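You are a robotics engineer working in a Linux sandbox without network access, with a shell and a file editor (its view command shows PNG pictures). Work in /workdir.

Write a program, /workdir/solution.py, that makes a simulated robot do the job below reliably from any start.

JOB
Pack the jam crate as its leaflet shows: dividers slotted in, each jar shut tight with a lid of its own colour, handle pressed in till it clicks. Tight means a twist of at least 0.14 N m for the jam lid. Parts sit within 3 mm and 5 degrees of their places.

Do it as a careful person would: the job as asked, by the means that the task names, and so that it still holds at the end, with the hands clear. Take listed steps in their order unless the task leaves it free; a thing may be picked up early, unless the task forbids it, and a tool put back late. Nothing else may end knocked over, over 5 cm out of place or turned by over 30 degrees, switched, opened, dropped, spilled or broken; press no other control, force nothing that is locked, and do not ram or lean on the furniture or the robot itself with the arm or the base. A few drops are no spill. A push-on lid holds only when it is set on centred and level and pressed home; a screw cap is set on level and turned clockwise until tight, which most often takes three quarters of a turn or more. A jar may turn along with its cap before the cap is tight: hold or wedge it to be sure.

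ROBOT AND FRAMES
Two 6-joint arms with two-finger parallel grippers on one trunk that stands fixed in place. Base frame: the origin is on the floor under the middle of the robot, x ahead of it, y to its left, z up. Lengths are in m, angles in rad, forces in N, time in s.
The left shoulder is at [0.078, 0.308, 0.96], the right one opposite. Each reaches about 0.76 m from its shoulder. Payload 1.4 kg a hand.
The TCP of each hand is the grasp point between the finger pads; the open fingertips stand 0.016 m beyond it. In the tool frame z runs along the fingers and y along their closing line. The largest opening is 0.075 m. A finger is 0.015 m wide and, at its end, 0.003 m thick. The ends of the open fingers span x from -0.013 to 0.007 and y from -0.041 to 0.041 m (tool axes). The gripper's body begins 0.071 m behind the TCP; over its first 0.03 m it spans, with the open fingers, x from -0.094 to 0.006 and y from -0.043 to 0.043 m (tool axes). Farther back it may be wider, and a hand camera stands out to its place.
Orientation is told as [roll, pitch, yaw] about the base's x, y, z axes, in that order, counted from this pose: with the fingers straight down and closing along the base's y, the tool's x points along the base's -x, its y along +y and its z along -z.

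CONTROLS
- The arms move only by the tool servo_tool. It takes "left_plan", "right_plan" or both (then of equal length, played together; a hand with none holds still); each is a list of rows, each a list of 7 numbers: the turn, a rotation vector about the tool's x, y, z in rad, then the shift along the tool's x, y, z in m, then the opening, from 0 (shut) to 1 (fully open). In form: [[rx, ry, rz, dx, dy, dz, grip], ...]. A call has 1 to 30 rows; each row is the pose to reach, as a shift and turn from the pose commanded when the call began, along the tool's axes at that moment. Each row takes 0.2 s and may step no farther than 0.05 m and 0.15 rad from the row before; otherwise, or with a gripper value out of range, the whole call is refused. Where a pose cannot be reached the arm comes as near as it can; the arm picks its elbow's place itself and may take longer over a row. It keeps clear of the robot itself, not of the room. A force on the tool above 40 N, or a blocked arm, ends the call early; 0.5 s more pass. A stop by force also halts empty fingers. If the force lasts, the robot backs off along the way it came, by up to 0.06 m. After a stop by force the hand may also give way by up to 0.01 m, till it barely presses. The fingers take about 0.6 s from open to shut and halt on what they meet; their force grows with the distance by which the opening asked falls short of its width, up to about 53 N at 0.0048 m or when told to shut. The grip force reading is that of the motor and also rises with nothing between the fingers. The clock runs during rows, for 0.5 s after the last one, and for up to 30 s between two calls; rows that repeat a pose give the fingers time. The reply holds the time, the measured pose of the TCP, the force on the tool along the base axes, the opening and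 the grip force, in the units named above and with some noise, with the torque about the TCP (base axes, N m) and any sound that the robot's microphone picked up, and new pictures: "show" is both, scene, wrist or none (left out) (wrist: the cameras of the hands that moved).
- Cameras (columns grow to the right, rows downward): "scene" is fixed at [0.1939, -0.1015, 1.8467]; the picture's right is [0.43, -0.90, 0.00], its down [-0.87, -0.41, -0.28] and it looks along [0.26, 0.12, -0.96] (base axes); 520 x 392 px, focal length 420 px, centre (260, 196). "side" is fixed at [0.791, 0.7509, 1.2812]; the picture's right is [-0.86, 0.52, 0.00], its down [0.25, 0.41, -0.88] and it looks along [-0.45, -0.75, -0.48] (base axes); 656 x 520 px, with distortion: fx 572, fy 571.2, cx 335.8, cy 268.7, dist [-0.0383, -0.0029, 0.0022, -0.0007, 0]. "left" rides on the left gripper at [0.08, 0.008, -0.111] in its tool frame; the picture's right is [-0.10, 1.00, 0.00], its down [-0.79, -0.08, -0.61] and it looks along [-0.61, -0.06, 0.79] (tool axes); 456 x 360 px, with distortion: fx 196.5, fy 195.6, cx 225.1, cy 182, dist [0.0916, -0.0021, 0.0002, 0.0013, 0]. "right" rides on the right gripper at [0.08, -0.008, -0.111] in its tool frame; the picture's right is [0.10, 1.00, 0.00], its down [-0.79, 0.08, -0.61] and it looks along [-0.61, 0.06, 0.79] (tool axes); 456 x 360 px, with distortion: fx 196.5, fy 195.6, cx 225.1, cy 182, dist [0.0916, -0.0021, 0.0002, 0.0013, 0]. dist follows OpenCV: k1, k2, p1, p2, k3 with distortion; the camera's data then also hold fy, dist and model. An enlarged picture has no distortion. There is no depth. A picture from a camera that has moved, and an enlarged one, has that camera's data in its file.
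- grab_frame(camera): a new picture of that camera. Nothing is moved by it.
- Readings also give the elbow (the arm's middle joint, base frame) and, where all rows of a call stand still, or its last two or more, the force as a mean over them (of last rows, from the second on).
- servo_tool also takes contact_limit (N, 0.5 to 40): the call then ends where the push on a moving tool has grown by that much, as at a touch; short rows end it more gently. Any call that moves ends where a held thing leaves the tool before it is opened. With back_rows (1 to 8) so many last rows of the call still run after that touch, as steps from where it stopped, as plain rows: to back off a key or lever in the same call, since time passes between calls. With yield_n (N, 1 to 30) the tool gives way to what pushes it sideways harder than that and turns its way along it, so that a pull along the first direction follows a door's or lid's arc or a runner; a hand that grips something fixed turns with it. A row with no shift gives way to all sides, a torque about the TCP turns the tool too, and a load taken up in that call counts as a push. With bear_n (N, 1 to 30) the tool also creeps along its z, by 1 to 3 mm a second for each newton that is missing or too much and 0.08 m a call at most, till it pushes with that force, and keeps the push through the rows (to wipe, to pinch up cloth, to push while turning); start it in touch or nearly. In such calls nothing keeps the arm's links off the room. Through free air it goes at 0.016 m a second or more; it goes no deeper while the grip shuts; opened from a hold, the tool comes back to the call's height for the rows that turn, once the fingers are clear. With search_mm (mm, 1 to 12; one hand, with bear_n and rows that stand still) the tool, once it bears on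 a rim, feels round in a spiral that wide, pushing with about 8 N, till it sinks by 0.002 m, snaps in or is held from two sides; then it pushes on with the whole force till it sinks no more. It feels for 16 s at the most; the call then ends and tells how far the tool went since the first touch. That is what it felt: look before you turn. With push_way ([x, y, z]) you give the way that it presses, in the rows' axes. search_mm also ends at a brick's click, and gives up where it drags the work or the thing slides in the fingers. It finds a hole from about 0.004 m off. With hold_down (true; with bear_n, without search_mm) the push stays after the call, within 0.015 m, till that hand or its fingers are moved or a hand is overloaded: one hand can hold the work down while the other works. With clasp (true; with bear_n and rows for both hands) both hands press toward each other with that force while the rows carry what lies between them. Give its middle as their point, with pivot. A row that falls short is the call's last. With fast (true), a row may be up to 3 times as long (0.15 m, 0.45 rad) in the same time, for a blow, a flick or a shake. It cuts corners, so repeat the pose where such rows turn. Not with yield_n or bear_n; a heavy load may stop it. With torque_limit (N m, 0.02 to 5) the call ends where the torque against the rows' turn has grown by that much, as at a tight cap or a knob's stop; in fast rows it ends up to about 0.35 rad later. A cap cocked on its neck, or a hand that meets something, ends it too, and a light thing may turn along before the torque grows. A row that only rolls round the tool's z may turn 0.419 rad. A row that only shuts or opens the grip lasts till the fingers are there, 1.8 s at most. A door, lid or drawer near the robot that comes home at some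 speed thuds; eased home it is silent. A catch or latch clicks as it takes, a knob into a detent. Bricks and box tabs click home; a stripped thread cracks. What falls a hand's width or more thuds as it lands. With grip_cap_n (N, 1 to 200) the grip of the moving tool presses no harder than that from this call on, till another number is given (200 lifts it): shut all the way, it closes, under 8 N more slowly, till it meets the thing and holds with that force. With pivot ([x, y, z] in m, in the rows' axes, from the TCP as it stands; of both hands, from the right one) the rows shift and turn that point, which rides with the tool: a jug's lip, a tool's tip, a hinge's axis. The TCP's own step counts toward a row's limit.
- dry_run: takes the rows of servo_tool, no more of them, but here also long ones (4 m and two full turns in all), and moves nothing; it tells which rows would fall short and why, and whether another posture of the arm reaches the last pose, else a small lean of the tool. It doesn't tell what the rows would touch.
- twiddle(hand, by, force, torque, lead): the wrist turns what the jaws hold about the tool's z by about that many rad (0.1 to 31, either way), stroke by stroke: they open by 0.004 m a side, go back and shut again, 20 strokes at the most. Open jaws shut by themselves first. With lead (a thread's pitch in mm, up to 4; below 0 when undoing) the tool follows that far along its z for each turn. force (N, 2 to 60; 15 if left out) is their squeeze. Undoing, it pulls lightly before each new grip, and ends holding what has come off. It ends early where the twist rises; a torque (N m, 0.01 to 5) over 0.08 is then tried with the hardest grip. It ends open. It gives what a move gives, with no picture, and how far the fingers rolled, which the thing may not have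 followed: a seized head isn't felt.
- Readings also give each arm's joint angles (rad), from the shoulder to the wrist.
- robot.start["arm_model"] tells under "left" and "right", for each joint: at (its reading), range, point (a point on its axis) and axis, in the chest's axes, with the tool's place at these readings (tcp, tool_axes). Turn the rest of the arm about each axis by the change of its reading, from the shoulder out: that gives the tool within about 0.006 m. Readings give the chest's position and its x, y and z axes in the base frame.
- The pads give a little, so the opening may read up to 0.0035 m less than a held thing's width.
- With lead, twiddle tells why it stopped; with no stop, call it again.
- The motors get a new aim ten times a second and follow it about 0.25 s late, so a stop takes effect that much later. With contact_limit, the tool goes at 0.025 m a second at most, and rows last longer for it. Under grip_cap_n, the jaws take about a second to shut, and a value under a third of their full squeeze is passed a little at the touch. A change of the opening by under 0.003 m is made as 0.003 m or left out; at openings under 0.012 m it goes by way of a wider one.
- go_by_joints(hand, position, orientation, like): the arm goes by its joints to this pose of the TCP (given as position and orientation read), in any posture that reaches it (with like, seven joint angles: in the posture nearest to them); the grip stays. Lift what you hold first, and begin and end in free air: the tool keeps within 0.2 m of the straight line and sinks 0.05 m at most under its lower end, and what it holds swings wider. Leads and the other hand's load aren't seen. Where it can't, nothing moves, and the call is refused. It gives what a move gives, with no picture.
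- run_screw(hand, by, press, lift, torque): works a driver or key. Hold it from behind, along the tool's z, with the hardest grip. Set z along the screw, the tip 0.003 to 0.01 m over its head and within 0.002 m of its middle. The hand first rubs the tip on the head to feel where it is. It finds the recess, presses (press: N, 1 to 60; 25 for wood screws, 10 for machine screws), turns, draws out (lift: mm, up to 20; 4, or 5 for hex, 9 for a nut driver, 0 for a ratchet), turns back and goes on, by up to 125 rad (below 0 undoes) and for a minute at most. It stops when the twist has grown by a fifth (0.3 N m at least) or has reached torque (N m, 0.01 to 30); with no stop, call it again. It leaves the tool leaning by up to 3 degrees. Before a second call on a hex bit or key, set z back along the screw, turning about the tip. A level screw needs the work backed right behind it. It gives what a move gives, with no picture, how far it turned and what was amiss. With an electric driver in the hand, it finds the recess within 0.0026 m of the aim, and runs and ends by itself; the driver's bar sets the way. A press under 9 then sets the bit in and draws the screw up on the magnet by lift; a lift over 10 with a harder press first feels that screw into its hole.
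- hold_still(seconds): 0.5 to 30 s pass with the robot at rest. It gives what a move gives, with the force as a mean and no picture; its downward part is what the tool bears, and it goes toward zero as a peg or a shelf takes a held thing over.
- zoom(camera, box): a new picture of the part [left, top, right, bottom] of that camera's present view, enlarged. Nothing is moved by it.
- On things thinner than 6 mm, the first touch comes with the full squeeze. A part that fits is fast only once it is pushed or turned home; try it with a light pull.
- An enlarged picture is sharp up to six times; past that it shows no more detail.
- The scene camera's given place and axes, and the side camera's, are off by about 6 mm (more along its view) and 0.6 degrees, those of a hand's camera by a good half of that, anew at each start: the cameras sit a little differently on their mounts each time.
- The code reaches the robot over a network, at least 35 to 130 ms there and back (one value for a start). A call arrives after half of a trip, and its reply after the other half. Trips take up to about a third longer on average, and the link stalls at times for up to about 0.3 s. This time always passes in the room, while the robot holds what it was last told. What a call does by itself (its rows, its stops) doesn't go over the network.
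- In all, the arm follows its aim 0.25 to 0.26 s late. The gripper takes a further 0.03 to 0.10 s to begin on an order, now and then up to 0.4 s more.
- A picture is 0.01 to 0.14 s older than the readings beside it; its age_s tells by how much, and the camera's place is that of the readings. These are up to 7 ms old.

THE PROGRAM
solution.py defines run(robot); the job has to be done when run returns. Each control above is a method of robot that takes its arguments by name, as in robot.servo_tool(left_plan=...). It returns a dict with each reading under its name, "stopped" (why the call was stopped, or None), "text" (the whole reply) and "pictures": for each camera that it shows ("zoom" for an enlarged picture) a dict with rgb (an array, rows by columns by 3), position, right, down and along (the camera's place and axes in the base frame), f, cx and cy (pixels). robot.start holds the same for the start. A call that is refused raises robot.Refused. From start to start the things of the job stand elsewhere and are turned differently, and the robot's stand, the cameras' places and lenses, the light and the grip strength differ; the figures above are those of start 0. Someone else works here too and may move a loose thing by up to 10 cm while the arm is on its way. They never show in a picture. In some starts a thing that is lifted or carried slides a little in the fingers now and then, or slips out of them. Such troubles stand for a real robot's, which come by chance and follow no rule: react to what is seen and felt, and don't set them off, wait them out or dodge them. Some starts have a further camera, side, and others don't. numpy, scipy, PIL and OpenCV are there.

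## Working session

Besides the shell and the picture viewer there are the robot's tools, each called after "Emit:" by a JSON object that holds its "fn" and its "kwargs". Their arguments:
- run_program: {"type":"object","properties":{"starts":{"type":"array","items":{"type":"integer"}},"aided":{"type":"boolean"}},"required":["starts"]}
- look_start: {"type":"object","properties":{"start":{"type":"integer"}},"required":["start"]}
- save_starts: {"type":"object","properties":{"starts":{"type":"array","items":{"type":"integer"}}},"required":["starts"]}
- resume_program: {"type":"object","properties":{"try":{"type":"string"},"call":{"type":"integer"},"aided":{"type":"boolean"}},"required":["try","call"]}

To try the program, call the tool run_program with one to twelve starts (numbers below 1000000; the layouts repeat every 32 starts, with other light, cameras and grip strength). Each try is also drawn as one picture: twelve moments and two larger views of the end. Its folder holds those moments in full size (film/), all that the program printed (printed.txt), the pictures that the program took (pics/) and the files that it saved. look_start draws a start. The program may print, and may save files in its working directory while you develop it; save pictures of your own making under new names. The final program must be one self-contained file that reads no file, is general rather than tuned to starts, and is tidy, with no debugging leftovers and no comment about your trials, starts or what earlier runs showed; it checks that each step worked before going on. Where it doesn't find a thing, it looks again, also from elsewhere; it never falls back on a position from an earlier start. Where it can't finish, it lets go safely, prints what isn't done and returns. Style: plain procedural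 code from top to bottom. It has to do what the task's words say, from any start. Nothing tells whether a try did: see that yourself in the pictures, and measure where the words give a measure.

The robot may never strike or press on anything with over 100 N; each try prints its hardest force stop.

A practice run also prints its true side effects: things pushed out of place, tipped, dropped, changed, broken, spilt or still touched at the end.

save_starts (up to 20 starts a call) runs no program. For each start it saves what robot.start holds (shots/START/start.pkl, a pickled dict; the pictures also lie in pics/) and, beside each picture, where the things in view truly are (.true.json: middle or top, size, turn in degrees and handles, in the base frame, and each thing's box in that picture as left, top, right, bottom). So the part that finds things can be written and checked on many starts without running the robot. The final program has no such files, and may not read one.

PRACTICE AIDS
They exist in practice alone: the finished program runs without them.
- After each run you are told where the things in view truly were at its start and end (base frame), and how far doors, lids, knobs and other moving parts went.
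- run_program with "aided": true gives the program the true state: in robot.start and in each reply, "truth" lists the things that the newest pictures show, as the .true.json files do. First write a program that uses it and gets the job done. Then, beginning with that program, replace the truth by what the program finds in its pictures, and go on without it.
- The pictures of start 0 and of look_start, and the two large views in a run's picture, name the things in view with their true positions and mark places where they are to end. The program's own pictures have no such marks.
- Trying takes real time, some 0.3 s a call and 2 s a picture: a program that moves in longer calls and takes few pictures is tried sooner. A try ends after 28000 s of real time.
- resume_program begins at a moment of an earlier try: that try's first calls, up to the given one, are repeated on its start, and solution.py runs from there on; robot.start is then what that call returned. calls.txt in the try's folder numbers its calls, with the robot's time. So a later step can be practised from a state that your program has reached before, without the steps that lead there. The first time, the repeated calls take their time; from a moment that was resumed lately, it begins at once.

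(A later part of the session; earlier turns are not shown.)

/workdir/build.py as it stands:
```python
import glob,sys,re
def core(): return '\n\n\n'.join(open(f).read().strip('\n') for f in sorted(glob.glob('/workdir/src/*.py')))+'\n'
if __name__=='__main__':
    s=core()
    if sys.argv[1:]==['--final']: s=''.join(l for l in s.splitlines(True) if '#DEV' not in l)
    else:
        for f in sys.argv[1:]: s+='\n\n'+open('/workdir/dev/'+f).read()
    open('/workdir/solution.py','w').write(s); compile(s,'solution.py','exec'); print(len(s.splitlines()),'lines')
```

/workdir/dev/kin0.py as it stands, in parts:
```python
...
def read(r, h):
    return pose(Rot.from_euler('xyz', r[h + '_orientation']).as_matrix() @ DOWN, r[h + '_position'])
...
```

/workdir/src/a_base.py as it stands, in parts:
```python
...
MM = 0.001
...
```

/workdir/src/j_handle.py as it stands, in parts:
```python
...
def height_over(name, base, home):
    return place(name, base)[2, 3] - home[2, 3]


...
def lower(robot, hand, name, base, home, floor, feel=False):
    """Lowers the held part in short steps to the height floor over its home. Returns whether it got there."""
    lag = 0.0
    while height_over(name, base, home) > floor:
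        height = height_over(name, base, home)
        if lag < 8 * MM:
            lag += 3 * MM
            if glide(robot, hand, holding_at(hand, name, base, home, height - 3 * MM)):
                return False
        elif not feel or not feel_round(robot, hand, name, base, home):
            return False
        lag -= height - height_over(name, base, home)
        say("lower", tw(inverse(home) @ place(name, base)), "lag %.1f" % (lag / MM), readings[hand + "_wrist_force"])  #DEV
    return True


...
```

```bash
cd /workdir; cat src/h_move.py src/i_plan.py
```

```text
# ---------------------------------------------------------------- moving

FULL_OPENING = 75 * MM
PARKED = {"left": np.array([0.9, 0.1, 0.2, -0.4, 0.0, -0.2]), "right": np.array([-1.05, 0.15, 0.15, -0.4, 0.0, 0.15])}
JOINT_MARGIN = np.array([0.1, 0.1, 0.42, 0.04, 0.1, 0.12])
FINGER_STATIONS = [(z, np.interp(z, (-55, -12, 16), (25.4, 7.7, 3.1)), np.interp(z, (-55, 16), (-94, -7.3)))
                   for z in (16, 12, 8, 4, 0, -5, -10, -15, -20, -26, -33, -40, -47, -55)]  # z, thickness, back's x
STIFFNESS = np.array([72, 68, 70, 17, 10, 10])  # N m per rad
STRANGER_HEIGHT, AMPLE = 60 * MM, 15 * MM
BODY_FRONT, BODY_TOP = 0.185, 0.88  # the slab that carries the arms, with a margin
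ABOVE = list(itertools.product((0.05, 0.1, 0.15, 0.2), range(0, 31, 5)))  # how far back and at what pitch to look
BESIDE = list(itertools.product((0.2, 0.25, 0.3), range(45, 19, -5)))
LEAFLET_START, LEAFLET_LEAN = 0.32, 0.4  # along the mat's far edge from its right end; set-back per height


def other_hand(hand):
    return HANDS[hand == HANDS[0]]


def joints_for(hand, tools):
    """The joint readings at which a hand truly takes these poses."""
    over_foot = inverse(frames[hand + " foot"]["pose"]) @ tools @ inverse(frames[hand]["pose"])
    return arm_joints(over_foot) - frames[hand + " joints"]["offsets"]


def tools_at(hand, joints):
    """The poses that a hand truly takes at these joint readings."""
    over_foot = arm_pose(joints + frames[hand + " joints"]["offsets"])
    return frames[hand + " foot"]["pose"] @ over_foot @ frames[hand]["pose"]


def slack(hand, tools):
    """By how many rad the tightest joint keeps its margin at these poses; below zero they are out of reach."""
    joints = joints_for(hand, tools)
    as_read, actual = (np.minimum(angles - JOINT_LOW, JOINT_HIGH - angles)
                       for angles in (joints, joints + frames[hand + " joints"]["offsets"]))
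    return (np.minimum(as_read, actual + (0, 0, 0, 1, 0, 1)) - JOINT_MARGIN).min(-1)


def hand_balls(opening, load=None):
    """Balls (x, y, z, radius) that make up a hand, with the points of what it carries."""
    fingers = [(x, side * (opening / MM / 2 + y), z, 0) for z, thick, back in FINGER_STATIONS for side in (1, -1)
               for x, y in ((5.5, 0), (5.5, thick), (back / 2, (thick + 3) / 2), (back, 3), (back, 0))]
    carried = np.zeros((0, 3)) if load is None else load[::1 + len(load) // 150]
    return np.r_[np.array(fingers) * MM, HAND_BALLS, np.insert(carried, 3, 0, axis=1)]


def present_balls(hand):
    loads = [carry(place(name, hand), models[name]["point"]) for name in riding_on(hand)]
    return hand_balls(readings[hand + "_grip_width"], np.concatenate(loads) if loads else None)


def obstacles(*skip):
    """The models and poses of all things but these."""
    return [(models[name], place(name)) for name in models if name not in skip]


def clearance(tools, balls, things):
    """For each tool pose, the gap (up to AMPLE) to the robot's body, things, strangers on the mat and the leaflets."""
    points, radii = carry(tools, balls[:, :3]).reshape(-1, 3), np.tile(balls[:, 3], len(tools))
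    x, y, z = points.T.copy()
    gaps = np.minimum(np.maximum(x - BODY_FRONT, z - BODY_TOP) - radii, AMPLE)
    if "room" in notes:
        (_, right_end), (far_edge, _) = notes["mat"]
        leaflets = np.maximum(far_edge + LEAFLET_LEAN * (z - TABLE_Z) - x, right_end + LEAFLET_START - y)
        strangers = np.maximum(map_value(notes["room"], points) - GRID, z - TABLE_Z - STRANGER_HEIGHT)
        gaps = np.minimum(gaps, np.minimum(leaflets, strangers) - radii)
    for model, where in things:
        corners = carry(where, model["corners"])
        middle, half = (corners.max(0) + corners.min(0)) / 2, np.ptp(corners, axis=0) / 2 + AMPLE
        near = np.flatnonzero(z - radii < middle[2] + half[2])
        beside = np.maximum(np.abs(x[near] - middle[0]) - half[0], np.abs(y[near] - middle[1]) - half[1])
        near = near[beside < radii[near]]
        local = carry(inverse(where), points[near])
        for part in model["solids"] if len(near) else ():
            if np.ptp(part["corners"][:, 2]) > 0.5 * MM:
                gaps[near] = np.minimum(gaps[near], depth_outside(part, local) - radii[near])
    return gaps.reshape(len(tools), -1).min(1)


def play(robot, hand, path):
    """Steers through joint readings, row by row, from where the arm stands. Returns why it stopped, if it did."""
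    start, tools = arm_pose(frames[hand + " joints"]["read"]), arm_pose(np.array(path))
    for first in range(0, len(tools), 30):
        steps = to_twist(inverse(start) @ tools[first:first + 30])
        rows = np.insert(steps, 6, min(1.0, notes[hand + " opening"] / FULL_OPENING), axis=1)
        stopped = note(robot.servo_tool(**{hand + "_plan": rows.tolist()}))["stopped"]
        if stopped:
            return stopped
        start = start @ from_twist(steps[-1])
    return None


def set_opening(robot, hand, opening):
    """Moves the fingers and returns how far apart they end."""
    notes[hand + " opening"] = opening
    play(robot, hand, [frames[hand + " joints"]["read"]])
    return readings[hand + "_grip_width"]


def line(start, goal, step):
    """Poses from start (left out) to goal, no more than a row apart."""
    twist = to_twist(inverse(start) @ goal)
    count = 1 + int(max(np.linalg.norm(twist[3:]) / step, np.linalg.norm(twist[:3]) / 0.1))
    return start @ from_twist(np.linspace(0, 1, count + 1)[1:, None] * twist)


def glide(robot, hand, goal, step=15 * MM):
    """Moves the tool straight to a pose, taking up the backlash of joints that turn back."""
    arm, path = frames[hand + " joints"], joints_for(hand, line(place(hand), goal, step))
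    lead = np.clip(3 * (path - arm["read"]), arm["trail"] - BACKLASH, arm["trail"] + BACKLASH)
    return play(robot, hand, path + lead)


def push_down(robot, hand, force):
    """Adds so many N to the downward push of a hand that bears on something, by the stiffness of its joints."""
    joints = frames[hand + " joints"]["read"]
    tool, jacobian = arm_jacobian(joints)
    return play(robot, hand, [joints + jacobian[3:].T @ tool[2, :3] * -force * share / STIFFNESS
                              for share in np.linspace(0, 1, 2 + int(abs(force) / 4))[1:]])


def misfit(hand, goal, points):
    """The largest level and upright distances of points on the tool from where a tool pose would have them."""
    error = carry(goal, points) - carry(place(hand), points)
    return np.linalg.norm(error[:, :2], axis=1).max(), np.abs(error[:, 2]).max()


def settle(robot, hand, goal, points, level=0.7 * MM, height=2.5 * MM, tries=10):
    """Nudges the sticking joints till points on the tool are where the pose goal() would have them.

    Returns whether they are near there; it stops short where the hand is blocked.
    """
    lag = np.zeros(3)
    for attempt in range(tries):
        off, high = misfit(hand, goal(), points)
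        if off < level * (1 + attempt / tries) and high < height or np.linalg.norm(lag) > 20 * MM:
            break
        aim = place(hand) @ from_twist(to_twist(inverse(place(hand)) @ goal()) * (1.0 if attempt == 0 else 0.7))
        glide(robot, hand, aim)
        lag += (aim - place(hand))[:3, 3]
    return max(misfit(hand, goal(), points)) < 4 * MM


def rise(robot, hand, height):
    """Lifts the tool straight up; where it was pressing down, the first of the way only eases that push."""
    top = place(hand)[2, 3] + height
    for _ in range(3):
        if place(hand)[2, 3] < top - 4 * MM:
            glide(robot, hand, shift(z=top - place(hand)[2, 3]) @ place(hand), 8 * MM)


def way_up(hand, joints, top):
    """Joint readings that lift the tool to a height: straight up while the arm reaches, then from the shoulder."""
    tool = tools_at(hand, joints)
    tools = pose(position=np.arange(0, max(top - tool[2, 3], MM), 8 * MM)[:, None] * UP) @ tool
    tools = tools[:max(1, np.cumprod(slack(hand, tools) > -0.1).sum())]
    straight = joints_for(hand, tools)
    swings = np.arange(0.02, min(0.9, (top - tools[-1, 2, 3]) / 0.42), 0.02)[:, None] * (0, -1, 0, 1, 0, 0)
    return np.r_[straight, np.minimum(straight[-1] + swings, np.maximum(straight[-1], JOINT_HIGH - JOINT_MARGIN))]


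def route(hand, goal):
    """The lowest clear way to these joint readings: up, across and down again. Near its ends it may be tight."""
    start, balls, things = frames[hand + " joints"]["read"], present_balls(hand), obstacles(*riding_on(hand))
    ends = tools_at(hand, np.array([start, goal]))
    end_gaps, best = clearance(ends, balls, things), (-6 * MM, None)
    lowest = TABLE_Z + (50 if riding_on(hand) else 75) * MM
    for top in ends[:, 2, 3].min() + np.arange(0, 0.32, 0.015):
        up, down = way_up(hand, start, top), way_up(hand, goal, top)[::-1]
        across = np.linspace(up[-1], down[0], 2 + int(np.abs(down[0] - up[-1]).max() / 0.02))
        points = carry(tools_at(hand, across), balls[:, :3])
        far = np.linalg.norm(points[0] - points[-1], axis=1).max() > 40 * MM
        if far and (points[..., 2] - balls[:, 3]).min() < lowest:
            continue
        path = np.r_[up, across[1:-1], down]
        tools = tools_at(hand, path)
        aside = np.linalg.norm(tools[:, None, :2, 3] - ends[:, :2, 3], axis=2)
        needed = np.minimum((end_gaps + 0.3 * aside - 3 * MM).min(1), 14 * MM)
        spare = (clearance(tools, balls, things) - needed).min()
        if spare > 0:
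            return path
        best = max(best, (spare, path), key=lambda option: option[0])
    return best[1]


def travel(robot, hand, goal):
    """Takes the arm to these joint readings along a clear way. Returns whether it got there."""
    if goal is not PARKED[hand] and not riding_on(other_hand(hand)):
        park(robot, other_hand(hand))
    path = route(hand, goal)
    if path is None:
        say("no route")  #DEV
        return False
    tools = arm_pose(path)
    steps = to_twist(np.linalg.inv(tools[:-1]) @ tools[1:])
    pace = 22 * MM if riding_on(hand) else 35 * MM
    in_rows = np.maximum(np.linalg.norm(steps[:, 3:], axis=1) / pace, np.linalg.norm(steps[:, :3], axis=1) / 0.125)
    gone = np.r_[0, np.cumsum(in_rows)]
    count = 3 + int(gone[-1])
    marks = np.interp(np.arange(1, count + 2), [0, 2, count - 2, count] if count > 4 else [0, count],
                      [0, 1, gone[-1] - 1, gone[-1]] if count > 4 else [0, gone[-1]])
    return play(robot, hand, np.transpose([np.interp(marks, gone, angles) for angles in path.T])) is None


def park(robot, hand):
    if np.abs(frames[hand + " joints"]["read"] - PARKED[hand]).max() > 0.1:
        travel(robot, hand, PARKED[hand])


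def hover_over(robot, hand, point, height, swing=0.0, stances=ABOVE):
    """Takes a hand to where its camera looks at a point of the table. Returns whether it got there."""
    toward = unit((point - ARM_FOOT[hand][:3, 3]) * (1, 1, 0))
    heading = np.arctan2(toward[1], toward[0]) + swing
    tools = np.array([tool_pose(point + height * UP - back * toward, heading, pitch * DEG) for back, pitch in stances])
    reachable = tools[slack(hand, tools) > 0]
    return len(reachable) > 0 and travel(robot, hand, joints_for(hand, reachable[0]))
# ---------------------------------------------------------------- choosing a hand and a grasp
# A task names a part, the base that it is to go onto (None: the table) and its possible homes there. At the height
# entry over a home the part first meets the base, and after its way in the base guides it.
# A plan adds a hand, a grasp and their cost.

TIP_CORNERS = np.array([(5.1, 0, 16), (-7.3, 0, 16)]) * MM
PITCHES = np.arange(-30, 51, 5) * DEG  # below zero for jars and lids only: that keeps the camera off the slab
HEADINGS = np.arange(0, 360, 7.5) * DEG
WIDTHS = {"short": 4 * MM, "long": 4 * MM, "jar": 34 * MM, "lid": 39.7 * MM, "handle": 13.8 * MM, "crate": 7 * MM,
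          "tipped": 50 * MM}
LIFTS = {"short": 50 * MM, "long": 50 * MM, "jar": 50 * MM, "lid": 35 * MM, "handle": 35 * MM, "crate": 25 * MM,
         "tipped": 50 * MM}
RADII = {"jar": 32 * MM, "lid": 20 * MM, "handle": 100 * MM}
STROKE_STEPS = 10


def pinch(x, y, lowest, yaw, pitch, roll):
    """The tool pose whose pads lie over a point, with the fingertips reaching down to the height lowest."""
    tool = pose(turn([roll, 0, 0])) @ tool_pose((0, 0, 0), yaw, pitch)
    pad = carry(tool, PAD)
    return shift(x - pad[0], y - pad[1], lowest - carry(tool, TIP_CORNERS)[:, 2].min()) @ tool


def pitch_cost(degrees):
    return ((degrees - 10) / 12) ** 2 if degrees >= 0 else 1 + (degrees / 15) ** 2


@functools.cache
def grasps_of(kind):
    """Tool poses in the frame of a part, each with a cost; the pitch changes fastest."""
    if kind == "tipped":
        grasps = [pinch(x * MM, 0, 14 * MM, yaw, pitch * DEG, 0)
                  for x in (-8, 6) for yaw in (0, np.pi) for pitch in range(-50, 51, 10)]
        return np.array(grasps), np.zeros(len(grasps))
    if kind in ("jar", "lid"):
        ways = [(0, 0, 55 if kind == "jar" else 2.5, yaw, 0, 0) for yaw in HEADINGS]  # clear of a jar's shoulder
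    elif kind == "crate":
        ways = [(x, y, 22, yaw, 0, abs(x) / 57) for x in (-57, 0, 57) for y in (-59, 59) for yaw in (0, np.pi)]
        ways += [(x, y, 22, yaw, 0, 1) for x in (-87.1, 87.1) for y in (-35, 35) for yaw in (np.pi / 2, -np.pi / 2)]
    elif kind == "long":
        ways = [(x, 0, lowest, yaw, roll, abs(x) / 20 + abs(roll) / 4 + lowest / 20) for x in (0, -12, 12, -45, 45)
                for lowest in (19, 23) for yaw in (0, np.pi) for roll in (0, -3, 3, -5, 5)]
    else:
        places, lowest = ((-13, 13), 15) if kind == "short" else ((0, -25, 25), BAR_Z / MM - 11)
        ways = [(x, 0, lowest, yaw, 0, abs(x) / 15) for x in places for yaw in (0, np.pi)]
    options = [(pinch(x * MM, y * MM, lowest * MM, yaw, pitch, roll * DEG), cost + pitch_cost(pitch / DEG))
               for x, y, lowest, yaw, roll, cost in ways for pitch in PITCHES if pitch >= 0 or kind in ("jar", "lid")]
    return tuple(np.array(column) for column in zip(*options))


def ratings(hand, kind, tools, things):
    """What each of these tool poses round a part costs in reach and clearance; infinite where it won't do."""
    room = np.minimum(slack(hand, tools), slack(hand, shift(z=LIFTS[kind]) @ tools))
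    gaps, near, balls = np.full(len(tools), -np.inf), room > -0.1, hand_balls(WIDTHS[kind] + 14 * MM)
    if near.any():
        behind_tips = balls[balls[:, 2] < 0]
        over_table = (carry(tools[near], behind_tips[:, :3])[..., 2] - behind_tips[:, 3]).min(1) - TABLE_Z
        gaps[near] = np.minimum(clearance(tools[near], balls, things), over_table) / MM
    costs = 12 * (0.2 - room).clip(0) + 150 * (-room).clip(0) + 0.5 * (7 - gaps).clip(0) + 6 * (1.5 - gaps).clip(0)
    return np.where(gaps > -2, costs, np.inf)


def taking(hand, name, more=()):
    """What each grasp of a part costs where the part is; those like one that has failed there cost more."""
    grasps, costs = grasps_of(kind_of(name))
    tools = place(name) @ grasps
    for failed in notes["failed"][hand]:
        costs = costs + 3 * np.exp(-((to_twist(inverse(failed) @ tools) / spread(12, 20, 15, 15)) ** 2).sum(1))
    return costs + ratings(hand, kind_of(name), tools, obstacles(name) + list(more))


def finishing(hand, task, grasps):
    """What each grasp (column) costs at each home (row); with a lid on a jar the hand must also turn a whole stroke."""
    name, base = task["name"], task["base"]
    tools = (place(base) @ task["homes"][:, None] @ grasps).reshape(-1, 4, 4)
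    costs = ratings(hand, kind_of(name), tools, obstacles(name, base) if base in JARS else obstacles(name))
    costs = costs.reshape(-1, len(grasps)) + np.reshape(task["extras"], (-1, 1))
    if base in JARS:
        wrist, lean = joints_for(hand, tools)[:, 5], np.arccos(-tools[:, 2, 2].clip(-1, 1)) / DEG
        costs = costs + (0.3 * wrist ** 2 + ((lean - 30).clip(0) / 5) ** 2).reshape(costs.shape)
        costs = np.max([np.roll(costs, step, 0) for step in range(STROKE_STEPS + 1)], axis=0)
    return costs


def begun(task):
    """Whether a task's part has been left in its place without sitting right."""
    return task["base"] is not None and frames[task["name"]]["parent"] == task["base"]


def onward(hand, task):
    """What each grasp costs at its best home; a loose lid can be turned any way, so only the pitch counts there."""
    grasps = grasps_of(kind_of(task["name"]))[0]
    if task["base"] in JARS:
        costs = finishing(hand, task, grasps[:len(PITCHES)])
        return costs.ravel() if begun(task) else np.tile(costs.min(0), len(HEADINGS))
    return finishing(hand, task, grasps).min(0)


def new_task(name, base, homes, entry=0.0, extras=0.0, way_in=5 * MM):
    return {"name": name, "base": base, "homes": np.array(homes), "entry": entry, "extras": extras, "way in": way_in}


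def new_plan(task, hand, costs):
    grasps = grasps_of(kind_of(task["name"]))[0]
    return {"task": task, "hand": hand, "cost": costs.min(), "grasp": grasps[costs.argmin()]}


def cheapest(plans):
    possible = [plan for plan in plans if plan and np.isfinite(plan["cost"])]
    return min(possible, key=lambda plan: plan["cost"], default=None)


def plan_direct(task):
    return cheapest(new_plan(task, hand, taking(hand, task["name"]) + onward(hand, task)) for hand in HANDS)


# ---------------------------------------------------------------- making room and bringing things within reach

CELL_X, CELL_Y = {"red": -57 * MM, "orange": 0.0, "purple": 57 * MM}, 28.7 * MM
PACKED_CRATE = assemble([block((-91, 91), (-63, 63), (0, 40), PINE), block((-82, 82), (-54, 54), (40, 75), PINE)])


def ground_plan(name, *poses):
    """The spots of the table that a thing covers at these poses and between them."""
    corners = np.concatenate([carry(where, models[name]["corners"]) for where in poses])
    return silhouette([{"corners": corners}], np.eye(4), 1000 * UP)


def radial(hand, points):
    return np.linalg.norm(points[..., :2] - ARM_FOOT[hand][:2, 3], axis=-1)


def free_spots(name, crate_goal):
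    """A few places with room for a part: within reach of both hands, or of one at least."""
    taken = [ground_plan(other, place(other)) for other in on_table() if other != name]
    taken += [notes["room"] == 0] + ([ground_plan("crate", place("crate"), crate_goal)] if "crate" in models else [])
    radius = RADII.get(kind_of(name), 42 * MM)
    room = (distance_to(np.any(taken, axis=0)) - radius) / MM
    base = np.where((room > 10) & on_mat(SPOTS, radius + 12 * MM), ((30 - room) / 10).clip(0) ** 2, np.inf)
    base += 4 * np.linalg.norm(SPOTS[..., :2] - place(name)[:2, 3], axis=2)
    base += ((BODY_FRONT + 0.12 - SPOTS[..., 0]) / 0.04).clip(0) ** 2
    left, right = (((radial(hand, SPOTS) - 0.46) / 0.04).clip(0) ** 2 for hand in HANDS)
    spots = []
    for scores in (base + left + right, base + right, base + left):
        for _ in range(3):
            for spot in spots:
                scores[np.linalg.norm(SPOTS - spot, axis=2) < 30 * MM] = np.inf
            if np.isfinite(scores.min()):
                spots.append(SPOTS.reshape(-1, 3)[scores.argmin()])
    return spots


def plan_relay(name, crate_goal, task=None):
    """The best way to set a jar or lid down on a free spot, from which its task can go on."""
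    kind = kind_of(name)
    grasps, costs = grasps_of(kind)
    takes = {hand: taking(hand, name) for hand in HANDS}
    later = {hand: costs + (onward(hand, task) if task else 2 * (hand == "left")) for hand in HANDS}
    things, plans = obstacles(name) + [(PACKED_CRATE, crate_goal)], []
    for spot in free_spots(name, crate_goal):
        there = {hand: ratings(hand, kind, shift(*spot) @ grasps, things) for hand in HANDS}
        for index, yaw in enumerate(HEADINGS):
            turned = {hand: np.roll(there[hand], -index * len(PITCHES)) for hand in HANDS}
            rest = min((turned[hand] + later[hand]).min() for hand in HANDS) + 5 + 4 * notes["moved"].count(name)
            relay = new_task(name, None, [upright(spot, yaw)])
            plans += [new_plan(relay, hand, takes[hand] + turned[hand] + rest) for hand in HANDS]
    return cheapest(plans)


def plan_righting(name):
    """The best way to stand a tipped jar up (a slight lean rights itself), or first to lay it where a hand can."""
    grasps = grasps_of("tipped")[0]
    spots = [upright(spot, yaw) for spot in free_spots(name, place("crate")) for yaw in HEADINGS[::2]]
    if not spots:
        return None
    homes = [spot @ leaning(lean * DEG) @ inverse(LYING) for spot in spots for lean in (0, 10, 20)]
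    standing, lying = new_task(name, None, homes, extras=(0, 1, 4) * len(spots)), new_task(name, None, spots)
    later = np.min([(finishing(hand, lying, grasps) + onward(hand, standing)).min(1) for hand in HANDS], axis=0)
    lying["extras"] = later + 5 + 4 * notes["moved"].count(name)
    return cheapest(map(plan_direct, (standing, lying)))


def remoteness(where):
    """What it costs to work at the crate in this pose: the right hand brings the handle, either hand the rest."""
    cells = carry(where, np.array([(x, y, 0) for x in CELL_X.values() for y in (-CELL_Y, CELL_Y)]))
    farthest = np.minimum(radial("left", cells), radial("right", cells)).max()
    return ((np.array([radial("right", where[:3, 3]) - 0.48, farthest - 0.51]) / 0.02).clip(0) ** 2).sum()


def choose_crate_goal():
    """Where the crate had best stand, and the jars and lids that are in its way there."""
    now = place("crate")
    loose = [name for name in on_table() if name in JARS + LIDS]
    staying = [ground_plan(name, place(name)) for name in on_table() if name not in ["crate", *loose]]
    fixed = distance_to(np.any([notes["room"] == 0, *staying], axis=0))
    least = np.clip(fixed[ground_plan("crate", now) > 0].min() - GRID, GRID, 15 * MM)
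    fixed[cv2.dilate(ground_plan("crate", now), disc(1)) > 0] = np.inf
    centres = np.array([place(name)[:3, 3] for name in loose]).reshape(-1, 3)
    needs = np.array([RADII[kind_of(name)] + 12 * MM for name in loose])
    needs = np.minimum(needs, map_value(distance_to(ground_plan("crate", now)), centres) - GRID)
    best = remoteness(now) - 2.5 - 2 * notes["moved"].count("crate"), now, []
    for step in itertools.product(np.arange(-0.22, 0.001, 0.01), np.arange(-0.12, 0.061, 0.01)):
        goal = shift(*step) @ now
        cost = remoteness(goal) + 5 * np.linalg.norm(step)
        if cost < best[0] and (carry(goal, models["crate"]["corners"])[:, :2] > notes["mat"][0] + 15 * MM).all():
            swept = ground_plan("crate", now, goal)
            in_way = [name for name, near in zip(loose, map_value(distance_to(swept), centres) < needs) if near]
            if fixed[swept > 0].min() >= least and cost + 1.2 * len(in_way) < best[0]:
                best = cost + 1.2 * len(in_way), goal, in_way
    return best[1:]


def stranded(name):
    """Whether a jar or lid can be taken much better now than once the crate is full."""
    later = min(taking(hand, name, [(PACKED_CRATE, place("crate"))]).min() for hand in HANDS)
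    return later > 6 and later > 3 + min(taking(hand, name).min() for hand in HANDS)


def plan_preparation():
    """While the crate holds no jar: draws it within easy reach, and fetches out what it would shut in."""
    goal, in_way = choose_crate_goal()
    if in_way:
        return cheapest(plan_relay(name, goal) for name in in_way)
    if np.linalg.norm(goal - place("crate")) > MM:
        return plan_direct(new_task("crate", None, [goal]))
    return cheapest(plan_relay(name, goal) for name in on_table()
                    if name in JARS + LIDS and notes["moved"].count(name) < 2 and stranded(name))
```

```bash
cd /workdir; python3 - <<'E'
p='src/j_handle.py'; s=open(p).read()
a='''    lag = 0.0
    while height_over(name, base, home) > floor:
        height = height_over(name, base, home)
        if lag < 8 * MM:
'''
b='''    lag, blocked = 0.0, (12 if name == "handle" else 8) * MM  # high up and far out the joints stick longer
    while height_over(name, base, home) > floor:
        height = height_over(name, base, home)
        if lag < blocked:
'''
assert a in s
open(p,'w').write(s.replace(a,b))
E
awk 'length>120 && !/#DEV/' src/*.py; cat dev/mockall.sh; python3 build.py trace.py; cat dev/sum.sh; cat dev/trace.py
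```

```text
#!/bin/bash
cd /workdir; for s in "$@"; do echo $s; done | xargs -P 2 -I{} sh -c 'OMP_NUM_THREADS=1 OPENBLAS_NUM_THREADS=1 timeout 500 python3 dev/mock.py - {} 2>&1 | grep -v "^start" | tr "\n" " " | cut -c1-150 > /tmp/mo{}.txt'
for s in "$@"; do echo "$s: $(cat /tmp/mo$s.txt) plans $(grep -c PLAN /tmp/mock$s/trace.txt) | $(grep PLAN /tmp/mock$s/trace.txt | sed -E 's/.*PLAN ([a-z]+).*-> ([A-Za-z]+).*cost ([0-9.]+) pitch (-?[0-9]+).*/\1>\2:\3@\4/' | awk -F'[:@]' '$2>4.5||$3>25||$3<0{printf "%s ", $0}')"; done
2033 lines
#!/bin/bash
for d in runs/$1_start*; do t=$d/trace.txt; echo "== ${d##*_} plans $(grep -c PLAN $t) feel $(grep -c '\] feel' $t) entered $(grep -c entered $t) settled $(grep -c settled $t) rejected $(grep -c REJECTED $t)"; grep -E "SETBACK|DROPPED|LOST|MISSING|no route|SLIPPED|heard: [^s]|orce above|force stop|locked|entered" $t | cut -c1-110 | awk '{printf "%s; ", $0} END {print ""}' | fold -w 240; done
import pickle, os, time, sys, json
LOG = open('trace.txt', 'w'); NCALL = [0]; FITS = []
np.set_printoptions(precision=1, suppress=True, linewidth=200)
def say(*a):
    print('[%d %.0fs]' % (NCALL[0], readings.get('t', 0)), *a, file=LOG, flush=True)
def tw(T):
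    t = to_twist(T); return np.r_[t[:3] / DEG, t[3:] / MM]
class Traced:
    def __init__(s, robot):
        s.robot = robot; s.start = robot.start; s.Refused = robot.Refused
    def __getattr__(s, name):
        f = getattr(s.robot, name)
        def g(**k):
            r = f(**k); NCALL[0] += 1
            opts = {a: b for a, b in k.items() if not a.endswith('plan')}
            if r.get('truth'): notes['truth'] = {**notes.get('truth', {}), NCALL[0]: r['truth']}
            extra = [l for l in r['text'].splitlines() if not l.startswith(('left', 'right', 'chest', 't:', 'stops so far', 'truth'))] if name != 'zoom' and name != 'grab_frame' else []
            if name != 'zoom' and (opts or extra or r.get('stopped')):
                h = k.get('hand') or ('left' if 'left_plan' in k else 'right')
                say('   call', name, opts, 'F', r.get(h + '_wrist_force'), 'M', r.get(h + '_wrist_torque'), 'w', r.get(h + '_grip_width'), str(r.get('stopped'))[:75], [e[:200] for e in extra if not r.get('stopped') or r['stopped'][:30] not in e])
            return r
        return g
_fit_view, _fit_model = fit_view, fit_model
LAST = {}; DRY = {}
def fit_model(view, model, placed, cov, others):
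    out = _fit_model(view, model, placed, cov, others)
    LAST.setdefault('first', (placed, cov)); LAST.update(placed=placed @ from_twist(out[0]), others=others, model=model, info=out[1])
    return out
def fit_view(view, name, least):
    LAST.clear(); q = _fit_view(view, name, least)
    if least == np.inf or (q < least and DRY.get("n") == NCALL[0] and not DRY.get("wide")):
        DRY.update(n=NCALL[0], wide=least != np.inf, q=q); return q
    i, cue, w = visible_edges(view, LAST['model'], LAST['placed'], LAST['others'])
    im = cv2.resize(view['image'][:, :, ::-1].clip(0, 255).astype(np.uint8), None, fx=1.5, fy=1.5, interpolation=cv2.INTER_CUBIC)
    for u, c in zip(project(view, carry(LAST['placed'], LAST['model']['point'][i])), cue.any(1)):
        cv2.circle(im, (int(((u[0] + .5) * 1.5 - .5) * 16), int(((u[1] + .5) * 1.5 - .5) * 16)), 14, (0, 255, 0) if c else (255, 0, 255), -1, cv2.LINE_AA, 4)
    cv2.putText(im, '%d %s %.2f' % (NCALL[0], name, q), (4, 18), 0, .6, (0, 255, 255), 2)
    cv2.imwrite('raw%04d.jpg' % NCALL[0], view['image'][:, :, ::-1].clip(0, 255).astype(np.uint8), [cv2.IMWRITE_JPEG_QUALITY, 96])
    cv2.imwrite('fit%04d.jpg' % NCALL[0], im, [cv2.IMWRITE_JPEG_QUALITY, 80])
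    d = inverse(LAST['first'][0]) @ LAST['placed']
    say('fit', view['camera'][:5], name, 'q %.2f' % q, 'n', len(i), 'moved', tw(d), 'other %.2f' % DRY['q'] if DRY.get('n') == NCALL[0] else '', '' if q >= least else 'REJECTED')
    FITS.append(dict(n=NCALL[0], name=name, camera=view['camera'], q=q, placed=LAST['placed'], info=LAST['info'], first=LAST['first'], f=view['f'], centre=view['centre'], arms=view['arms'],
                     read={h: frames[h + ' joints']['read'] for h in HANDS}, width={h: readings[h + '_grip_width'] for h in HANDS}, parent=frames[name]['parent'],
                     others={o: place(o, view['camera']) for o in [*models, *HANDS] if o != name}, racked=list(notes['racked']), slotted=dict(notes['slotted'])))
    return q
def checkpoint():
    pickle.dump((frames, list(models), {k: v for k, v in notes.items()}, covariance, NCALL[0]), open('state%04d.pkl' % NCALL[0], 'wb')); say('checkpoint'); pickle.dump(FITS, open('fits.pkl', 'wb')) 
def restore(robot, path):
    f, m, n, c, k = pickle.load(open(path, 'rb')); frames.update(f); notes.update(n); notes['calibrated'] = True; notes.setdefault('failed', {h: [] for h in HANDS}); notes.setdefault('tints', {n: np.array(TINTS[colour_of(n)], float) for n in JARS + LIDS}); covariance[:] = 0; covariance[:len(c), :len(c)] = c; NCALL[0] = k
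    for name in m: models[name] = build_model(name)
    for h in HANDS: frames[h + ' joints'].setdefault('trail', np.zeros(6))
    if 'left_position' in robot.start: note(robot.start)
def snap(robot, camera, points, tag):
    p = take_view(robot, camera, np.array(points))
    if p is not None: cv2.imwrite('snap%04d_%s.jpg' % (NCALL[0], tag), p['image'][:, :, ::-1].clip(0, 255).astype(np.uint8))
```

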